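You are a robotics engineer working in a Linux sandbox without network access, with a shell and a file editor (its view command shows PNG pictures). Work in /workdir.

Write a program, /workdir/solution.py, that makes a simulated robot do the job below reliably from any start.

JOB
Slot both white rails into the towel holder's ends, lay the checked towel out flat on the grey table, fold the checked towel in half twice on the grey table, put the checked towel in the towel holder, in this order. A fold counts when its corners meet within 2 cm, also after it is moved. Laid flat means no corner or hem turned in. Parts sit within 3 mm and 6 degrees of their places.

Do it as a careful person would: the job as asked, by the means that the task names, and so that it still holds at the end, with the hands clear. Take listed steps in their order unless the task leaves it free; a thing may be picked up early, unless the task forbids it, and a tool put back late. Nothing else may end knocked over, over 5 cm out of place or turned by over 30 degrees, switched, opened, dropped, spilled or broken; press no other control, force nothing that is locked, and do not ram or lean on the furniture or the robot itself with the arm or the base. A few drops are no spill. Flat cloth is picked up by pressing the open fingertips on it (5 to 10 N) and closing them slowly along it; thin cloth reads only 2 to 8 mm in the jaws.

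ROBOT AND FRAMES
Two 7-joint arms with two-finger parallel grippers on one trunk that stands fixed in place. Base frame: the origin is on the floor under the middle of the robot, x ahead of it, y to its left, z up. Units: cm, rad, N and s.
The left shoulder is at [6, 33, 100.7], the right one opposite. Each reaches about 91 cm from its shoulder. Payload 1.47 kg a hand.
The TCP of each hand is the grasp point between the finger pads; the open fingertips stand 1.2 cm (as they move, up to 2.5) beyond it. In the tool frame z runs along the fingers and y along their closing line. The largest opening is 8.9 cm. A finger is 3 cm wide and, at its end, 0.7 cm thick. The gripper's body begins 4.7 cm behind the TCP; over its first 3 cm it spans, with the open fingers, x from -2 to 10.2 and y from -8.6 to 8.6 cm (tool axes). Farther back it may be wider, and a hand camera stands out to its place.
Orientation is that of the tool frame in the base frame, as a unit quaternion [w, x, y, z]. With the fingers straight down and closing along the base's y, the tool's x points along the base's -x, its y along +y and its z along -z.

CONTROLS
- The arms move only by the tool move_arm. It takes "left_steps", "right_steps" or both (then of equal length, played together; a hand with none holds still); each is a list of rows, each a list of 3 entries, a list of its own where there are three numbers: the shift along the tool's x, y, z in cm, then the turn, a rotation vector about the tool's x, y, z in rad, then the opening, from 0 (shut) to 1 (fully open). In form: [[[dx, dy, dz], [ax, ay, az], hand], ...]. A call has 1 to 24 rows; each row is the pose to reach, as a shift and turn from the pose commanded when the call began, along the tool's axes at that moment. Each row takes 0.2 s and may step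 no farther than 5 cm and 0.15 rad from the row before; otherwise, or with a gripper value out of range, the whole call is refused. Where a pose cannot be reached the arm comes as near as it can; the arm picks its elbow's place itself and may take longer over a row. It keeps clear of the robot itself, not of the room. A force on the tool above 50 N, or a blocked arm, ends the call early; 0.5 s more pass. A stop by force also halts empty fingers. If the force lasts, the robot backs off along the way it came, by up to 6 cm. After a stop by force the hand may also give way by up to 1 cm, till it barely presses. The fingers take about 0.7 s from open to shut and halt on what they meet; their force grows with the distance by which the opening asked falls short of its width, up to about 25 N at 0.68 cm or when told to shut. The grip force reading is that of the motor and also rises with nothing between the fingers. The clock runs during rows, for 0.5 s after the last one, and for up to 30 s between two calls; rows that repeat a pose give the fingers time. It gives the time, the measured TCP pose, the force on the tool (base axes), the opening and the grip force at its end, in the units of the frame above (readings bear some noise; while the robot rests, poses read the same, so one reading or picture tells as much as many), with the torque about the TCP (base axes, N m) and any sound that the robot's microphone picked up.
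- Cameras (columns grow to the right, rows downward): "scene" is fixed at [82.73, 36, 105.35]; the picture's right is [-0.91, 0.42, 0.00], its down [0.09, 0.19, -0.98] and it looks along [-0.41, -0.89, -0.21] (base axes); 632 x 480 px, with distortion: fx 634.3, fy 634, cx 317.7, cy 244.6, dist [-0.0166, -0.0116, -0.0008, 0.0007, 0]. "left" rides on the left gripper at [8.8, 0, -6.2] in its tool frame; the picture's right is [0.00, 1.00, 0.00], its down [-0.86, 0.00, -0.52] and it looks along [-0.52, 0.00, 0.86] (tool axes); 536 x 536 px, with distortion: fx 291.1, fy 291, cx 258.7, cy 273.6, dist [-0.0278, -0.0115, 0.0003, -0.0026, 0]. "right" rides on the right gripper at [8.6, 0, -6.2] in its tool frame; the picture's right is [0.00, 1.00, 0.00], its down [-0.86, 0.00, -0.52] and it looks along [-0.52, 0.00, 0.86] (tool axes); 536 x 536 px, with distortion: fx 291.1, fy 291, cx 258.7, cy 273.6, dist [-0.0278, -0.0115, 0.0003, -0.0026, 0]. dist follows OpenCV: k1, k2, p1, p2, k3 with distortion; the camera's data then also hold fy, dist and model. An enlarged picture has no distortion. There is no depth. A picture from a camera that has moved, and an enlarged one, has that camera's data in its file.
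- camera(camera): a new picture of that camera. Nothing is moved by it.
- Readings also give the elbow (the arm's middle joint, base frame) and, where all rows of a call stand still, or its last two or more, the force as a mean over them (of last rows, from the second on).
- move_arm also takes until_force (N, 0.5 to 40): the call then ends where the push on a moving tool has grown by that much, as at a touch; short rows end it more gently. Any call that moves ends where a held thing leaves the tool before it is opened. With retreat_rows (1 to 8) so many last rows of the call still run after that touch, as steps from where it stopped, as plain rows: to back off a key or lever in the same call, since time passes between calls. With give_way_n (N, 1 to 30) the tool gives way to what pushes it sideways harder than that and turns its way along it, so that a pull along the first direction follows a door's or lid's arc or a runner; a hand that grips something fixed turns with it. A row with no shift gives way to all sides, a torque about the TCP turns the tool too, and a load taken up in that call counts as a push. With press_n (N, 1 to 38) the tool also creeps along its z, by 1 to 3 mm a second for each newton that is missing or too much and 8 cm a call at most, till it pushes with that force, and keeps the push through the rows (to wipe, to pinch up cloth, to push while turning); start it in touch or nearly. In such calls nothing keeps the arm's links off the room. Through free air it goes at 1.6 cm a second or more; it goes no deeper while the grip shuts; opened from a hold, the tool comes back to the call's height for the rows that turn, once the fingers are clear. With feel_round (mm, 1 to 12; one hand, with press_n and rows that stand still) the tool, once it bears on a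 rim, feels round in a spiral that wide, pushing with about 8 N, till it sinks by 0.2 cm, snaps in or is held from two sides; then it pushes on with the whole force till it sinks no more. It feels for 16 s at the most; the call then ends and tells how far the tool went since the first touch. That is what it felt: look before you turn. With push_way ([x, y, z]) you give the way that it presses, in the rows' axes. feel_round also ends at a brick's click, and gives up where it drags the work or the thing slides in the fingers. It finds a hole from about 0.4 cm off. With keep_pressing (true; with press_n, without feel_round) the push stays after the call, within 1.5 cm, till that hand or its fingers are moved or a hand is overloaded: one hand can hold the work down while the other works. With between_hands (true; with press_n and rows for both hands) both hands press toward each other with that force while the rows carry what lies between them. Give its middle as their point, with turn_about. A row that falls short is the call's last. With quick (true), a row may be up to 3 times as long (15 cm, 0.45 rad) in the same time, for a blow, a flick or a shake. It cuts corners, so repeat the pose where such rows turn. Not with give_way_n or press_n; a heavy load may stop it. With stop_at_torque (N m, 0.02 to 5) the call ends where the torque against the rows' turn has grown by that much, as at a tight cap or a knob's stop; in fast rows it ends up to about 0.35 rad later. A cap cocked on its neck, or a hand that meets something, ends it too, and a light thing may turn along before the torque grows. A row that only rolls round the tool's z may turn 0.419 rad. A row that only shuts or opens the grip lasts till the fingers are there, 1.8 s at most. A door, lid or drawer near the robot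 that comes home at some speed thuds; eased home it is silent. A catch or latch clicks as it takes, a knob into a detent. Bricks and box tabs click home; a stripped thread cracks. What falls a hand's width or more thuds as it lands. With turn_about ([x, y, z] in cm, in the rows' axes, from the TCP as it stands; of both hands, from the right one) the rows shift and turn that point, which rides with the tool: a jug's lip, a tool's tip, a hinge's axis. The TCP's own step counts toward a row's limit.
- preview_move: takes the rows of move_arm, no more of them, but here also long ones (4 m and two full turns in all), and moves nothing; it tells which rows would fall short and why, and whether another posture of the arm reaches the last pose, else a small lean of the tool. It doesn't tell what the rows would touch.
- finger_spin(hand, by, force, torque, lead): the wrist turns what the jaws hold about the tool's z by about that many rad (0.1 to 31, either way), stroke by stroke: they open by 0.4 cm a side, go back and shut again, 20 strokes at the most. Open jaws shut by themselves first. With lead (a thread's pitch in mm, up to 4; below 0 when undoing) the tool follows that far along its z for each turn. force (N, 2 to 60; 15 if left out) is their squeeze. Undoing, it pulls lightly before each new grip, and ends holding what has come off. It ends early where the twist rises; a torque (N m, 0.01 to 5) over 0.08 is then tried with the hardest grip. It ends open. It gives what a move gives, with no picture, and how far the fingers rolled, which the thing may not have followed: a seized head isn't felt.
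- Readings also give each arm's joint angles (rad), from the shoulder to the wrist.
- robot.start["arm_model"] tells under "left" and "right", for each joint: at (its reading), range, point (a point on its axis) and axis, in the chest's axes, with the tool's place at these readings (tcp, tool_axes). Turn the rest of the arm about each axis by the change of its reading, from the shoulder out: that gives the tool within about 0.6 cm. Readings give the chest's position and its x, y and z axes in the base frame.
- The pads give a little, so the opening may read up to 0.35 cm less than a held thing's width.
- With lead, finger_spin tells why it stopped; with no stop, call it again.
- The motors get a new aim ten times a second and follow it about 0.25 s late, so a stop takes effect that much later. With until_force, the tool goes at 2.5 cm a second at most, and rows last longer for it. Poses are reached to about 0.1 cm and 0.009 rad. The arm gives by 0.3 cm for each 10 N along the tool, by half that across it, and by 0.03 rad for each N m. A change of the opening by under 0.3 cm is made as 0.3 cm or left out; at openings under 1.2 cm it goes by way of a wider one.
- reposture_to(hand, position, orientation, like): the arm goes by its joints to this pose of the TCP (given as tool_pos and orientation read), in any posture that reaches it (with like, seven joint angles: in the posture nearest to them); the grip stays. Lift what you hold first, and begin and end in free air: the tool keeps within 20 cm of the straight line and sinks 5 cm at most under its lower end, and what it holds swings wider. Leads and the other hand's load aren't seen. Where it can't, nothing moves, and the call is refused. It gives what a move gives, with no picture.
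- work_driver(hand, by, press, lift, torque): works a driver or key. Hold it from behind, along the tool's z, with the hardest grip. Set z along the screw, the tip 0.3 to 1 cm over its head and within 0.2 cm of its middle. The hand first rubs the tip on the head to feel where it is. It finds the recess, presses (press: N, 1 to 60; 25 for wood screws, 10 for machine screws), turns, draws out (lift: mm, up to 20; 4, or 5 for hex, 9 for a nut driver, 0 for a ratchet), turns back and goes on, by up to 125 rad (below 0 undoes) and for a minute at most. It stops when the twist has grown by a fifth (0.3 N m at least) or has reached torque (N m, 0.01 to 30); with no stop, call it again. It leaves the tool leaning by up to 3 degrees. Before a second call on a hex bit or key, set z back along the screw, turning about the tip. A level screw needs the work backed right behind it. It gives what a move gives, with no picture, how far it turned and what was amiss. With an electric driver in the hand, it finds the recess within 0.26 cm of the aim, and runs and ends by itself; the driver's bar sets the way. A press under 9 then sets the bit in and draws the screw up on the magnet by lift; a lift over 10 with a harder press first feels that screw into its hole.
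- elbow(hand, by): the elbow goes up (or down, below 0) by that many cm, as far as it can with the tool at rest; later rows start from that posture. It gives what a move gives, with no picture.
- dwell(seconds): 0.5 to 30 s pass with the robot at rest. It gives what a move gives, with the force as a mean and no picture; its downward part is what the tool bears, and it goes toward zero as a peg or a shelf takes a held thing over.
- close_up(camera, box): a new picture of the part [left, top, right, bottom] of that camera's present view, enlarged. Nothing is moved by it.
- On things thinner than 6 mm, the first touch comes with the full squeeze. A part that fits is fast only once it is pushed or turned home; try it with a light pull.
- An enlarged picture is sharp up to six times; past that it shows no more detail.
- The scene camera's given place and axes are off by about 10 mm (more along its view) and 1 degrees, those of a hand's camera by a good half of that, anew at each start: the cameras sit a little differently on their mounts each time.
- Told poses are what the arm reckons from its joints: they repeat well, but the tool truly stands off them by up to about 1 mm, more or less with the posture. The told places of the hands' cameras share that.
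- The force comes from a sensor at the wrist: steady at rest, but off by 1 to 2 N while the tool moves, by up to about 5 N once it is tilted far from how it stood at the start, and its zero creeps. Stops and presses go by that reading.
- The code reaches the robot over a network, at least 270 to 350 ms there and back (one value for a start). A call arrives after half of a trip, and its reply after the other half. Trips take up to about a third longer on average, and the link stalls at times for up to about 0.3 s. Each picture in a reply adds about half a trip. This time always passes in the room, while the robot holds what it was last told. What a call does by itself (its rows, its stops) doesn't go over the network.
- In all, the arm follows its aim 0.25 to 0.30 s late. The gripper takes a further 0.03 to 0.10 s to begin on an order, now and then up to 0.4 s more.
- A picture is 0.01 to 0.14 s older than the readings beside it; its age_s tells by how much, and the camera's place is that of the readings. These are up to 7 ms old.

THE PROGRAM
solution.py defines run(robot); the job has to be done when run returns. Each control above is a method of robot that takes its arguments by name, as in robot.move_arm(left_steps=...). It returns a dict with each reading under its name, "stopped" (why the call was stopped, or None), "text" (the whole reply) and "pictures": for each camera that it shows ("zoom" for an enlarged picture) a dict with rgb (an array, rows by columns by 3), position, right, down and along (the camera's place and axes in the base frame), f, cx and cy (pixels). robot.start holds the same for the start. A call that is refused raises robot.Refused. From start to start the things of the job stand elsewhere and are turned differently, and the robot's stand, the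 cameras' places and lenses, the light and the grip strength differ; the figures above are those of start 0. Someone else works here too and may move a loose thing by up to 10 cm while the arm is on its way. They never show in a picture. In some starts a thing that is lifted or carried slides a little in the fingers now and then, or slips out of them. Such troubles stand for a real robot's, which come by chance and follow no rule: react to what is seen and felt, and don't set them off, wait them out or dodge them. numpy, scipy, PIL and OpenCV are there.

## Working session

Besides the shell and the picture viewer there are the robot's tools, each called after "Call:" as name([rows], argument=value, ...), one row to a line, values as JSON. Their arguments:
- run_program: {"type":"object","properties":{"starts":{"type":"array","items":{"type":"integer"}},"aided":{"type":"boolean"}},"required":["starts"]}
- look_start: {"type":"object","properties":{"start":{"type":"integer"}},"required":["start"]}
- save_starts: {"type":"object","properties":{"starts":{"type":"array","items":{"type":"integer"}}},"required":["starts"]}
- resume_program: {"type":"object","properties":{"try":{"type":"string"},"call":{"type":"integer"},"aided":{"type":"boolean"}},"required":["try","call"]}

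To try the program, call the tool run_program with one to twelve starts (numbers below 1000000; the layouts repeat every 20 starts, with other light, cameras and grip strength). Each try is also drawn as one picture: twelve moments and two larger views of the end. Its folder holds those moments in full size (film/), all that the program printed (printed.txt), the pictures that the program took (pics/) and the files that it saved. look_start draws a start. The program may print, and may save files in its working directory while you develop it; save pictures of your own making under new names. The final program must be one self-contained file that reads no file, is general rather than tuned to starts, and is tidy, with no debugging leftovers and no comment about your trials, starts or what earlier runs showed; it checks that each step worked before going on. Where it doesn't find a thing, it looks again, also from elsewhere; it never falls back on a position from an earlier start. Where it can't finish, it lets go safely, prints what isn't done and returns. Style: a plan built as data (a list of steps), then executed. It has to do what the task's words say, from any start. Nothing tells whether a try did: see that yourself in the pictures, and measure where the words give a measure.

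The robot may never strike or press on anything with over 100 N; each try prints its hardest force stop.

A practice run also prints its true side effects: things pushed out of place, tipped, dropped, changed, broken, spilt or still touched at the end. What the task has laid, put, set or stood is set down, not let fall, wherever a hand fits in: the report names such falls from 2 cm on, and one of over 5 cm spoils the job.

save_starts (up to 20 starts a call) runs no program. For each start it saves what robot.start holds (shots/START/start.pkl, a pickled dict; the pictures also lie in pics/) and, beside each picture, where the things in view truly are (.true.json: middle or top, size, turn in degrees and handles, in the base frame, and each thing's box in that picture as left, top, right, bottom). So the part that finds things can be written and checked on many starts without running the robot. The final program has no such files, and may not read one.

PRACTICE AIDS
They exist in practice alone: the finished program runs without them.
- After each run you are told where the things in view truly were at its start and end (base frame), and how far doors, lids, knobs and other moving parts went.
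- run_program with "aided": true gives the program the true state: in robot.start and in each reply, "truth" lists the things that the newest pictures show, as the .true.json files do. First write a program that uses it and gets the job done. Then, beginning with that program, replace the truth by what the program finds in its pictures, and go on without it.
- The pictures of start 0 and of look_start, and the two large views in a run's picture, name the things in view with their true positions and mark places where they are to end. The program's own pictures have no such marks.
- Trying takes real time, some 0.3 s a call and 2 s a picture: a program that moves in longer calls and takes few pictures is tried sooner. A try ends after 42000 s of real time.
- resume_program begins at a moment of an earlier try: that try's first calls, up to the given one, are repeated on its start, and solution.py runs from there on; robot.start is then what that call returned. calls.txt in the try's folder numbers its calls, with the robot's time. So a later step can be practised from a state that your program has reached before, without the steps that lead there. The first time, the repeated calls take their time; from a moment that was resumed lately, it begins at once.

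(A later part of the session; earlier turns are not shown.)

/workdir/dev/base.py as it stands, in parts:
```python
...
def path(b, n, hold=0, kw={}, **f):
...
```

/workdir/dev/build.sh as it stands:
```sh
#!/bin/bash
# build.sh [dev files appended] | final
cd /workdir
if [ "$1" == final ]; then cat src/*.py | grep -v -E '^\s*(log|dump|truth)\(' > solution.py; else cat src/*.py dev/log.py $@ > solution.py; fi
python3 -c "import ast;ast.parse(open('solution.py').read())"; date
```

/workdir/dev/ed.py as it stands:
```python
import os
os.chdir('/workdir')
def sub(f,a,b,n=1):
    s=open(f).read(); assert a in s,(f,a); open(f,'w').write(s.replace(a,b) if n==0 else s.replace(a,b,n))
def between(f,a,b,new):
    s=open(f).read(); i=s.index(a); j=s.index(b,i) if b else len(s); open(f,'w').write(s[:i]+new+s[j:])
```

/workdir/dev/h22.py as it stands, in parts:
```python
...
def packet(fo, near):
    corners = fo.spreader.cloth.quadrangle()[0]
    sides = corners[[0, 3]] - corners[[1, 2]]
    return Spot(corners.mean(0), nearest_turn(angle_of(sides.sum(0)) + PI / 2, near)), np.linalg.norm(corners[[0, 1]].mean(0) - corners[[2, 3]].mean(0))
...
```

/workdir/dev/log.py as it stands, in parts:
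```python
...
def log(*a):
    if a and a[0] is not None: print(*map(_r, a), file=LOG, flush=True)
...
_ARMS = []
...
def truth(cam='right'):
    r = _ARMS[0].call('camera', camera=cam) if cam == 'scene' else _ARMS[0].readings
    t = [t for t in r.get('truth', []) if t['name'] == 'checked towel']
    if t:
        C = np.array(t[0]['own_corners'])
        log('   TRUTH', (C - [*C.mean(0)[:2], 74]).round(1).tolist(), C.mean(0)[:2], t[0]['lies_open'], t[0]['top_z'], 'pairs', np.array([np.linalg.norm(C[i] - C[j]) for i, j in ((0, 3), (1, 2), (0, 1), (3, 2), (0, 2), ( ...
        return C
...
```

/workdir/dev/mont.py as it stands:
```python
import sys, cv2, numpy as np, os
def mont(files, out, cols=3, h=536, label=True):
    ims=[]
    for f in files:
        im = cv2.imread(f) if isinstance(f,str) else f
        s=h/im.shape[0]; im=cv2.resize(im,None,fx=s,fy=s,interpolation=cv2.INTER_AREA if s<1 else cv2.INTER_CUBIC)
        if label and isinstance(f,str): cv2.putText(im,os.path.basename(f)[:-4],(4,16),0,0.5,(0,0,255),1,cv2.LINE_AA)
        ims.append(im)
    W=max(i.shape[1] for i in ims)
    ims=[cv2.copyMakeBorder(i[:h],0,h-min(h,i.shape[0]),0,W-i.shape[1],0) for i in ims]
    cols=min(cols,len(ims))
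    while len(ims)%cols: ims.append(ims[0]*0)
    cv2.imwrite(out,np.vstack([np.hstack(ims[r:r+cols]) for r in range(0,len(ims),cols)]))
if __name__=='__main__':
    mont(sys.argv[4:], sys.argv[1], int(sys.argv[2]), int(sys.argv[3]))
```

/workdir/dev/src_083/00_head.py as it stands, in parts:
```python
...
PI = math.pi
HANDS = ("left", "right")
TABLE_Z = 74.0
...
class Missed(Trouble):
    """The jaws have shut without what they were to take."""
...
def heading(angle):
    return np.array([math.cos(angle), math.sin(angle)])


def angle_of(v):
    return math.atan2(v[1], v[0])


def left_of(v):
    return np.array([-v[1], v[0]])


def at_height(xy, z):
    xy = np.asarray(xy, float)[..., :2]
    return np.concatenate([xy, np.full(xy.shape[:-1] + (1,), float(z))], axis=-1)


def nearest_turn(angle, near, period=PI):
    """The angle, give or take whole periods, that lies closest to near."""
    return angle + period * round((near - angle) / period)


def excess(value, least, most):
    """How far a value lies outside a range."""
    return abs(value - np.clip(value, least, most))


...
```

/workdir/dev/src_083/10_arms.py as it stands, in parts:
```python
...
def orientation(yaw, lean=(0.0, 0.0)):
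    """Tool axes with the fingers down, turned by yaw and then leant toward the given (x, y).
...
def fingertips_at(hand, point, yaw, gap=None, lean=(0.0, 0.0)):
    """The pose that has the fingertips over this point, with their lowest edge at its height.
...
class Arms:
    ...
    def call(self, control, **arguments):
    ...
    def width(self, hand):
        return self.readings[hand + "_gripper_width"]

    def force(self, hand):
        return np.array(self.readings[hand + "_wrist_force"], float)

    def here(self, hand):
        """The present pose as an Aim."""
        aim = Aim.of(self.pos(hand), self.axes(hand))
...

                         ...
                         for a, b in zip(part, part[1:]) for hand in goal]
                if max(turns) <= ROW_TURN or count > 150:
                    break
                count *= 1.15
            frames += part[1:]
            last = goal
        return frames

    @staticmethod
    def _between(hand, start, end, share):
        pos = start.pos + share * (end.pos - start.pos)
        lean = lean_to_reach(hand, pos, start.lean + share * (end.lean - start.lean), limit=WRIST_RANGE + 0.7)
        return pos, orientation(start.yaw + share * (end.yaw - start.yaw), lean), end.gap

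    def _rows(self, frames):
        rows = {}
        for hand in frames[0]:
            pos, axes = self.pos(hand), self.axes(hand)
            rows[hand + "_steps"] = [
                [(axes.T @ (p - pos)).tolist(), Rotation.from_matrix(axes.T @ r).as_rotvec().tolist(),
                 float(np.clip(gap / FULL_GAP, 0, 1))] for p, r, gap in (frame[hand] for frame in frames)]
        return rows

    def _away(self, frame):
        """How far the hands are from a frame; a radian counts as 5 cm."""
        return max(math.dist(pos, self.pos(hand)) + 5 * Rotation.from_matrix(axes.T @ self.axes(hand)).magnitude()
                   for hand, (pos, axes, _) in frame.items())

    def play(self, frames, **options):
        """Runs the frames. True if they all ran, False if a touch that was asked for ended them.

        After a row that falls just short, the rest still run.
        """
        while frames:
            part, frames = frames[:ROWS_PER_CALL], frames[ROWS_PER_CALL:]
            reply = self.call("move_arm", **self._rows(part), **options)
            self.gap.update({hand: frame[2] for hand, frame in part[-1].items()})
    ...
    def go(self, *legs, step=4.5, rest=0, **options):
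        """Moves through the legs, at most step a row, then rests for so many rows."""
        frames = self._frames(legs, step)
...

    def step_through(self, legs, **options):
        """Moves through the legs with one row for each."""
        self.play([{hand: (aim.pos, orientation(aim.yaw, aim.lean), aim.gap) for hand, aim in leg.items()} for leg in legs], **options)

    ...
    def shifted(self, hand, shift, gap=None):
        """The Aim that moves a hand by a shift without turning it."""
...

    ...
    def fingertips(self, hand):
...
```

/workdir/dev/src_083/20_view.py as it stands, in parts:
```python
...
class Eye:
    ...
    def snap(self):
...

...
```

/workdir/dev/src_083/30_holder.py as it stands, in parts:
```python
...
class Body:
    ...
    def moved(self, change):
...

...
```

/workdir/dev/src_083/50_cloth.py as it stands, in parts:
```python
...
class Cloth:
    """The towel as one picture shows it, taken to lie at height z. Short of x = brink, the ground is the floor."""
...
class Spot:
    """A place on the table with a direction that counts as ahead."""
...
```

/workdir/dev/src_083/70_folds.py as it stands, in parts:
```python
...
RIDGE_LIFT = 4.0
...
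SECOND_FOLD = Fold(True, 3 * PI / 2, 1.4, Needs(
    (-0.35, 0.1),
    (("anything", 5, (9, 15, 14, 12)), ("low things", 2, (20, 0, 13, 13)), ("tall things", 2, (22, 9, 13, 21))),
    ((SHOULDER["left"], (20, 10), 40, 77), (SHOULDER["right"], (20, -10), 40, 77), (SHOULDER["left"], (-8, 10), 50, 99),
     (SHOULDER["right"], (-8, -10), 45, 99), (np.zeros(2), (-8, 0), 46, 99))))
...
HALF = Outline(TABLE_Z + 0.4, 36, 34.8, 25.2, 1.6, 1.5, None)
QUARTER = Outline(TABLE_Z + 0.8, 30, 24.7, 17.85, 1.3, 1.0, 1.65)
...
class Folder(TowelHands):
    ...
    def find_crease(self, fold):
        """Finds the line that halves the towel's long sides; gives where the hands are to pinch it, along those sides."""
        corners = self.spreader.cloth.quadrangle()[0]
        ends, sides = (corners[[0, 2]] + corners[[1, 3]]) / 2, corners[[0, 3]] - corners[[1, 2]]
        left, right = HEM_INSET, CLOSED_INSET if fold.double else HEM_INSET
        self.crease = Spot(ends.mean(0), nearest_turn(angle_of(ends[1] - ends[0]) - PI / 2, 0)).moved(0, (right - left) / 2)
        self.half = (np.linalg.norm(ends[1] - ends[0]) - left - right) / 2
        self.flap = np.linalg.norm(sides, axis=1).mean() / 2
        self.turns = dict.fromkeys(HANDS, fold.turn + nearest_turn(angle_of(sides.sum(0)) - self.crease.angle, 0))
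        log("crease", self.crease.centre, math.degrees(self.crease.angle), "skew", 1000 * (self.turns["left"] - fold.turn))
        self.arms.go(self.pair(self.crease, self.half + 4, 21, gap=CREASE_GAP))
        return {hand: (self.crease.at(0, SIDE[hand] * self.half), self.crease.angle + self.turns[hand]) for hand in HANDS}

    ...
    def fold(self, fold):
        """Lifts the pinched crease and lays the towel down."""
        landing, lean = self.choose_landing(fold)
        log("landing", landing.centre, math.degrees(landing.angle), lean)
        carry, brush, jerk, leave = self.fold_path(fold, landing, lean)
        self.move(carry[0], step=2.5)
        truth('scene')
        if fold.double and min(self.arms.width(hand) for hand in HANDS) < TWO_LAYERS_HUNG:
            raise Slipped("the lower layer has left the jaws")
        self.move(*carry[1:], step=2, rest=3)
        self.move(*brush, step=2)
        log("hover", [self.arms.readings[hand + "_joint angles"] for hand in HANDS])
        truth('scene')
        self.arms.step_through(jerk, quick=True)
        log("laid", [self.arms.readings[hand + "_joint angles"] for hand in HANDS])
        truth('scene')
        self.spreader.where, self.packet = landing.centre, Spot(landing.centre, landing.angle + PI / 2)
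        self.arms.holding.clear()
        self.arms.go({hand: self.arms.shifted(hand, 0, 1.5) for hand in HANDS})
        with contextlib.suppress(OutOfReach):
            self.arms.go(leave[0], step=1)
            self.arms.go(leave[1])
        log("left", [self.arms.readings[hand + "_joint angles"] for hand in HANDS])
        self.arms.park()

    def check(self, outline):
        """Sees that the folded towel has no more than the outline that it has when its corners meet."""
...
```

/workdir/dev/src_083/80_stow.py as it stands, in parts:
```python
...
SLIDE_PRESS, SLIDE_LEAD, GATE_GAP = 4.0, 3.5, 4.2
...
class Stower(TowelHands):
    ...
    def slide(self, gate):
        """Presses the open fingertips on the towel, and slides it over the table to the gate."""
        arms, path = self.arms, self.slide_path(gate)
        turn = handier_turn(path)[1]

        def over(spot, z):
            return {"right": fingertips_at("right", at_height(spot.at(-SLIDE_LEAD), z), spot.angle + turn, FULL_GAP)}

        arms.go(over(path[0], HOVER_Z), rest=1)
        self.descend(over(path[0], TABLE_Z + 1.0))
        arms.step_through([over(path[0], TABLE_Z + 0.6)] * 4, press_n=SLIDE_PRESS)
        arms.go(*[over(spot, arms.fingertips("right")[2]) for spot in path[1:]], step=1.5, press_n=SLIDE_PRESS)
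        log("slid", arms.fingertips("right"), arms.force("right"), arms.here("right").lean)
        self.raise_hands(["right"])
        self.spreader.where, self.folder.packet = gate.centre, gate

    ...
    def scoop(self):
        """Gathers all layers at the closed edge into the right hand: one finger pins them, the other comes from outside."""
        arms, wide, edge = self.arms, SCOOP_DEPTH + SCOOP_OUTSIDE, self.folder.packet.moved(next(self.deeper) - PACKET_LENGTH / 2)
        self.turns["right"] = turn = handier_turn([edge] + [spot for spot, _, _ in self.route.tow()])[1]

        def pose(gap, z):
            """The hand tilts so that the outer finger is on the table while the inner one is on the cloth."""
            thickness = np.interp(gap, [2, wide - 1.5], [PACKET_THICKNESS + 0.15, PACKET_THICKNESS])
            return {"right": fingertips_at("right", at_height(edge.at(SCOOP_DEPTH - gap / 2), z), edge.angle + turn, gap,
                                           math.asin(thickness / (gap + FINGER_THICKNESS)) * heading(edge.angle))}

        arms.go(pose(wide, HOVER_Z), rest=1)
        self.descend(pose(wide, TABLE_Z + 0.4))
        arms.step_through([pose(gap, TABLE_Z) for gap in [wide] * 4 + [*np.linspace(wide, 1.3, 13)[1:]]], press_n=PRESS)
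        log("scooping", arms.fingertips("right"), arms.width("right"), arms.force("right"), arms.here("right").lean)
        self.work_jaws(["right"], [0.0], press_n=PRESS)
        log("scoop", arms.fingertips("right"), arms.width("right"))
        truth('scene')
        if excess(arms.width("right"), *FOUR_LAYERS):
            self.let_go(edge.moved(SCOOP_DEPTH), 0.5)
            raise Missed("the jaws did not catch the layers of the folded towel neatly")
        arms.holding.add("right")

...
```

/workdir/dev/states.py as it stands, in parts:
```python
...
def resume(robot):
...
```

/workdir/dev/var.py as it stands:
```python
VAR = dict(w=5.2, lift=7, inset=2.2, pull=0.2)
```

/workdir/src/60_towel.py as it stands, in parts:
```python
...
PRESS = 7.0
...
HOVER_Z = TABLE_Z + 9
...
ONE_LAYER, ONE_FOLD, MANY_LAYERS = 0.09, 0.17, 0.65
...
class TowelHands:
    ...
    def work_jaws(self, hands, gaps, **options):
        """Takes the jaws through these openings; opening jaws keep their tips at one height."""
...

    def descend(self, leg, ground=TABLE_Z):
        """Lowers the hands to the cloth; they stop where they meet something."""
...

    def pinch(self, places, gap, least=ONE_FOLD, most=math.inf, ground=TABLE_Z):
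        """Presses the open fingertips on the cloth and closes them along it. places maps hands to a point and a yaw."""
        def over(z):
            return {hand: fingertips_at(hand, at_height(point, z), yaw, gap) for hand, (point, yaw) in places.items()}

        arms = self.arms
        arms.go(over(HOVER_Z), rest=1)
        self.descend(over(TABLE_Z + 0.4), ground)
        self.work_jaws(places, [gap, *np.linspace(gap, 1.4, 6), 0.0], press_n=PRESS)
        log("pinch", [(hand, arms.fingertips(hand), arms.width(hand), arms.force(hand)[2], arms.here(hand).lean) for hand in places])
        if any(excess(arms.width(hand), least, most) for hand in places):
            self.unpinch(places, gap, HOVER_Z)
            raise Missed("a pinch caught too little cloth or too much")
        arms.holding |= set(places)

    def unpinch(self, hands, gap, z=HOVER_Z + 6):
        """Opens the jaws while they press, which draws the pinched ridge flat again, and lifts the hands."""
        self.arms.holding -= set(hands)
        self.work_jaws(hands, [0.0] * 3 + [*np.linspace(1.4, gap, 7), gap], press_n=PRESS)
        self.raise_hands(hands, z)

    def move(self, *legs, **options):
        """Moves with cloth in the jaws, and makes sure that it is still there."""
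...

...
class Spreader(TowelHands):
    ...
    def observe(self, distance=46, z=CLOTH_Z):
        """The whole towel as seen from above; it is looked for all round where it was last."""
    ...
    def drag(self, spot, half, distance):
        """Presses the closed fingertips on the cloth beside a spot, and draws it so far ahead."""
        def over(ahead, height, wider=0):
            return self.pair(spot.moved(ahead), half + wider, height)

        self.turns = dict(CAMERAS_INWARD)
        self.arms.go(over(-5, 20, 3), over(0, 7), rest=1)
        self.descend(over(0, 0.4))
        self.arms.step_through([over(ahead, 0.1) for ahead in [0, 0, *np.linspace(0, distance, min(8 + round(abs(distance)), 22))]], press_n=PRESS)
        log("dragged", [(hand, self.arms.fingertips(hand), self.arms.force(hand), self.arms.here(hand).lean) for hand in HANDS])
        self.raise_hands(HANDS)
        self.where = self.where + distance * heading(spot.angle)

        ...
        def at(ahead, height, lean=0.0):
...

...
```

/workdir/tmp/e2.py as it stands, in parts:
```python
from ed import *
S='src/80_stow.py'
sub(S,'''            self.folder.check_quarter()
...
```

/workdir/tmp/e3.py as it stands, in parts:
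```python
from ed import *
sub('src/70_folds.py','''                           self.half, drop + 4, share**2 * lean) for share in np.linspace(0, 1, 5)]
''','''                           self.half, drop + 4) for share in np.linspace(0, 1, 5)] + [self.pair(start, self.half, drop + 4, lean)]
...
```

```bash
cd /workdir; cp -r src /workdir/tmp/src_084; cat > tmp/e1.py <<'EOF'
from ed import *
T,F,W,A='src/60_towel.py','src/70_folds.py','src/80_stow.py','src/10_arms.py'
between(T,'    def pinch(self, places','    def unpinch','''    @staticmethod
    def over(places, z, gap):
        """The leg that has the fingertips at this height over their places, each a point and a yaw."""
        return {hand: fingertips_at(hand, at_height(point, z), yaw, gap) for hand, (point, yaw) in places.items()}

    def touch_down(self, places, gap, ground=TABLE_Z):
        self.arms.go(self.over(places, HOVER_Z, gap), rest=1)
        self.descend(self.over(places, TABLE_Z + 0.4, gap), ground)

    def pinch(self, places, gap, least=ONE_FOLD, most=math.inf, ground=TABLE_Z):
        """Presses the open fingertips on the cloth and closes them along it."""
        arms = self.arms
        self.touch_down(places, gap, ground)
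        self.work_jaws(places, [gap, *np.linspace(gap, 1.4, 6), 0.0], press_n=PRESS)
        log("pinch", [(hand, arms.fingertips(hand), arms.width(hand), arms.force(hand)[2], arms.here(hand).lean) for hand in places])
        if any(excess(arms.width(hand), least, most) for hand in places):
            self.unpinch(places, gap, HOVER_Z)
            raise Missed("a pinch caught too little cloth or too much")
        arms.holding |= set(places)

''')
sub(T,"self.arms.step_through([over(ahead, 0.1) for ahead in [0, 0, *np.linspace(0, distance, min(8 + round(abs(distance)), 22))]], press_n=PRESS)",
      "self.arms.go(*[over(ahead, 0.1) for ahead in [0, 0, *np.linspace(0, distance, min(8 + round(abs(distance)), 22))]], press_n=PRESS)")
sub(W,"arms.step_through([over(path[0], TABLE_Z + 0.6)] * 4, press_n=SLIDE_PRESS)","arms.go(over(path[0], TABLE_Z + 0.6), rest=3, press_n=SLIDE_PRESS)")
sub(W,"arms.step_through([pose(gap, TABLE_Z) for gap in [wide] * 4 + [*np.linspace(wide, 1.3, 13)[1:]]], press_n=PRESS)",
      "arms.go(*[pose(gap, TABLE_Z) for gap in [wide] * 4 + [*np.linspace(wide, 1.3, 13)[1:]]], press_n=PRESS)")
sub(A,'''    def step_through(self, legs, **options):
        """Moves through the legs with one row for each."""
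        self.play([{hand: (aim.pos, orientation(aim.yaw, aim.lean), aim.gap) for hand, aim in leg.items()} for leg in legs], **options)''',
'''    def dash(self, legs):
        """Moves through the legs quickly, with one row for each."""
        self.play([{hand: (aim.pos, orientation(aim.yaw, aim.lean), aim.gap) for hand, aim in leg.items()} for leg in legs], quick=True)''')
sub(F,"self.arms.step_through(jerk, quick=True)","self.arms.dash(jerk)")
sub(F,'''        self.crease = Spot(ends.mean(0), nearest_turn(angle_of(ends[1] - ends[0]) - PI / 2, 0)).moved(0, (right - left) / 2)''',
'''        ahead = self.packet.angle - PI if fold.double else self.spreader.lane.angle
        self.crease = Spot(ends.mean(0), nearest_turn(angle_of(ends[1] - ends[0]) - PI / 2, ahead)).moved(0, (right - left) / 2)''')
EOF
PYTHONPATH=dev python3 tmp/e1.py; grep -n "step_through" src/*; cat > dev/l1.py <<'EOF'
def shot(hand, tag=''):
    r = _ARMS[0].call('close_up', camera=hand, box=[169, 257, 349, 437]); log('shot', tag, hand, _ARMS[0].readings['t'], _ARMS[0].fingertips(hand), _ARMS[0].width(hand))
def ridge(fo, hand, place, gap, ease=0.0, up=0.9, pics=False):
    arms = fo.arms; places = {hand: place}
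    fo.touch_down(places, gap)
    if ease:
        fo.work_jaws(places, [gap, *np.linspace(gap, ease, 5)], press_n=PRESS)
        z = arms.fingertips(hand)[2] + up
        log('phase1', arms.fingertips(hand), arms.width(hand), arms.force(hand))
        if pics: shot(hand, 'p1')
        arms.go(fo.over(places, z, ease), rest=1)
        if pics: shot(hand, 'up')
        arms.go(*[fo.over(places, z, g) for g in (*np.linspace(ease, 1.4, 4)[1:], 0.0, 0.0)])
    else:
        fo.work_jaws(places, [gap, *np.linspace(gap, 1.4, 6), 0.0], press_n=PRESS)
    log('pinch', hand, arms.fingertips(hand), arms.width(hand), arms.force(hand))
    if pics: shot(hand, 'shut')
    arms.holding.add(hand)
def run(robot):
    n, plan, arms, eye, work, sp, fo, so = resume(robot)
    sp.observe(HALF.distance, HALF.ground); truth()
    places = fo.find_crease(SECOND_FOLD)
    point, yaw = places['right']
    ridge(fo, 'right', places['right'], *V['right'], pics=V['pics'])
    span = 2 * fo.half - 3
    lifted = fo.crease.at(0, span - math.sqrt(span**2 - RIDGE_LIFT**2) - fo.half)
    fo.move(fo.over({'right': (lifted, yaw)}, TABLE_Z + 0.3 + RIDGE_LIFT, 0.0), step=1.4)
    if V['pics']: shot('right', 'lifted')
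    ridge(fo, 'left', places['left'], *V['left'], pics=V['pics'])
    fo.move(fo.over({'left': places['left']}, TABLE_Z + 2.2, 0.0), step=1.0, rest=1)
    if V['pics']: shot('left', 'test lift')
    truth('scene')
    fo.fold(SECOND_FOLD)
    fo.check(QUARTER)
V = dict(right=(5.2, 3.2), left=(5.2, 3.2), pics=True)
EOF
python3 dev/mkstate.py 084_start288:484.2 084_start290:434.6 084_start297:461.5 084_start285:476.8 && bash dev/build.sh dev/states.py dev/l1.py; python3 dev/undef.py; for a in 288:484.2 290:434.6 297:461.5 285:476.8; do grep " ${a#*:} s" runs/084_start${a%:*}/calls.txt; done; sed -n 158,170p runs/084_start288/calls.txt
```

```text
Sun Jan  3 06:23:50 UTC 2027
undefined set()
unused {'own'}
unknown attrs set()
167 484.2 s move_arm
158 434.6 s move_arm
166 461.5 s move_arm
172 476.8 s move_arm
158 463.8 s camera
159 465.6 s move_arm
160 466.1 s camera
161 467.6 s move_arm
162 469.2 s move_arm
163 471.7 s move_arm
164 476.1 s move_arm
165 482.0 s move_arm
166 482.4 s camera
167 484.2 s move_arm
168 484.6 s camera
169 488.8 s move_arm
170 490.5 s move_arm
```

```bash
cd /workdir; sed -n 148,178p runs/084_start288/calls.txt; head -3 runs/084_start288/calls.txt; grep -A12 "STEP see that the first fold" runs/084_start288/log.txt | cut -c1-200; ls runs/084_start288/state_04*
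```

```text
148 431.9 s move_arm
149 434.3 s move_arm
150 438.7 s move_arm
151 447.1 s move_arm
152 447.5 s camera
153 448.8 s preview_move
154 452.1 s move_arm
155 452.5 s camera
156 457.6 s move_arm
157 463.4 s move_arm
158 463.8 s camera
159 465.6 s move_arm
160 466.1 s camera
161 467.6 s move_arm
162 469.2 s move_arm
163 471.7 s move_arm
164 476.1 s move_arm
165 482.0 s move_arm
166 482.4 s camera
167 484.2 s move_arm
168 484.6 s camera
169 488.8 s move_arm
170 490.5 s move_arm
171 494.9 s move_arm
172 502.6 s move_arm
173 504.1 s move_arm
174 505.8 s move_arm
175 510.1 s move_arm
176 518.5 s move_arm
177 518.9 s camera
178 520.2 s preview_move
1 5.6 s move_arm
2 6.7 s move_arm
3 8.1 s reposture_to
STEP see that the first fold meets 476.1
cloth [52.13 11.91] 796.37 [0.3, 0.3, 0.6, 1.1]
folded [34.14 23.73 33.32 23.19] 1.43 [34.39, 23.91] [68.78 -0.38 57.53 31.86 35.32 23.48 46.81 -7.8 ]
   TRUTH [[5.6, -16.3, 0.3], [-5.4, 15.3, 0.3], [-5.8, 16.3, 0.1], [5.5, -15.2, 0.1]] [62.88 15.93] 0.52 76.2 pairs [ 1.1  1.1 33.5 33.5 34.5 32.4]
STEP pinch its new middle 484.2
crease [51.73 11.65] -70.32 skew 0.26
pinch [['right', array([42.16,  8.37, 74.25]), 0.6, 6.6, array([0.01, 0.  ])]]
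  moved 504.1 [['right', array([42.34,  8.15, 77.86]), 0.56]]
pinch [['left', array([61.78, 15.06, 74.24]), 0.56, 6.9, array([0.01, 0.  ])]]
   TRUTH [[5.5, -14.5, 0.4], [-4.6, 13.7, 0.3], [-6.0, 15.4, 0.1], [5.2, -14.5, 0.1]] [62.05 15.42] 0.46 79.4 pairs [ 0.4  2.2 30.  32.  32.  29.9]
STEP fold it in half again 518.5
spot [59.    7.26] -12.0 0.18 [5.02, 6.02, 2.06] [77. 75. 49. 54. 52.]
spot [60.    8.26] -4.0 0.99 [5.0, 6.02, 2.92] [76. 79. 49. 55. 53.]
runs/084_start288/state_0426.7.pkl
runs/084_start288/state_0447.1.pkl
runs/084_start288/state_0476.1.pkl
runs/084_start288/state_0484.2.pkl
```

Call:
resume_program(try="084_start288", call=167, aided=true)

```text
start 288: the program crashed; ended at 532 s after 29 calls; force stops 0; side effects: glass towel is still touched; picture: runs/085_start288/film.png
truly, at the start (base frame, cm): towel holder middle [55.4, -29.6, 76.5], turned -128.0 degrees; white rail middle [57.6, -26.7, 76.9], turned -38.0 degrees; white rail middle [53.2, -32.4, 76.9], turned -38.0 degrees; checked towel middle [61.0, -0.1, 76.3], its own corners [[51.2, -1.8, 74.1], [57.9, -9.6, 74.9], [74.2, 8.3, 74.1], [55.2, -3.6, 78.7]], 18% lying open; grey table top [73.5, -13.0, 74.0], turned 90.0 degrees; towel holder top [55.4, -29.6, 74.8], turned -128.0 degrees
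truly, at the end (base frame, cm): towel holder middle [55.4, -29.6, 76.5], turned -127.0 degrees; white rail middle [43.0, -20.2, 76.9], turned 53.0 degrees; white rail middle [67.8, -39.1, 76.9], turned 53.0 degrees; checked towel middle [50.4, 10.9, 84.1], its own corners [[63.4, 15.3, 78.7], [62.3, 16.9, 78.8], [53.2, 18.0, 74.1], [55.6, 5.3, 74.1]], 12% lying open; grey table top [73.5, -13.0, 74.0], turned 90.0 degrees; towel holder top [55.4, -29.6, 74.8], turned -127.0 degrees; laundry tub middle [87.6, 36.0, 78.2], turned -78.0 degrees
Traceback (most recent call last):
  File "solution.py", line 2318, in run
    fo.fold(SECOND_FOLD)
    ~~~~~~~^^^^^^^^^^^^^
  File "solution.py", line 1931, in fold
    raise Slipped("the lower layer has left the jaws")
<run_path>.Slipped: the lower layer has left the jaws
```

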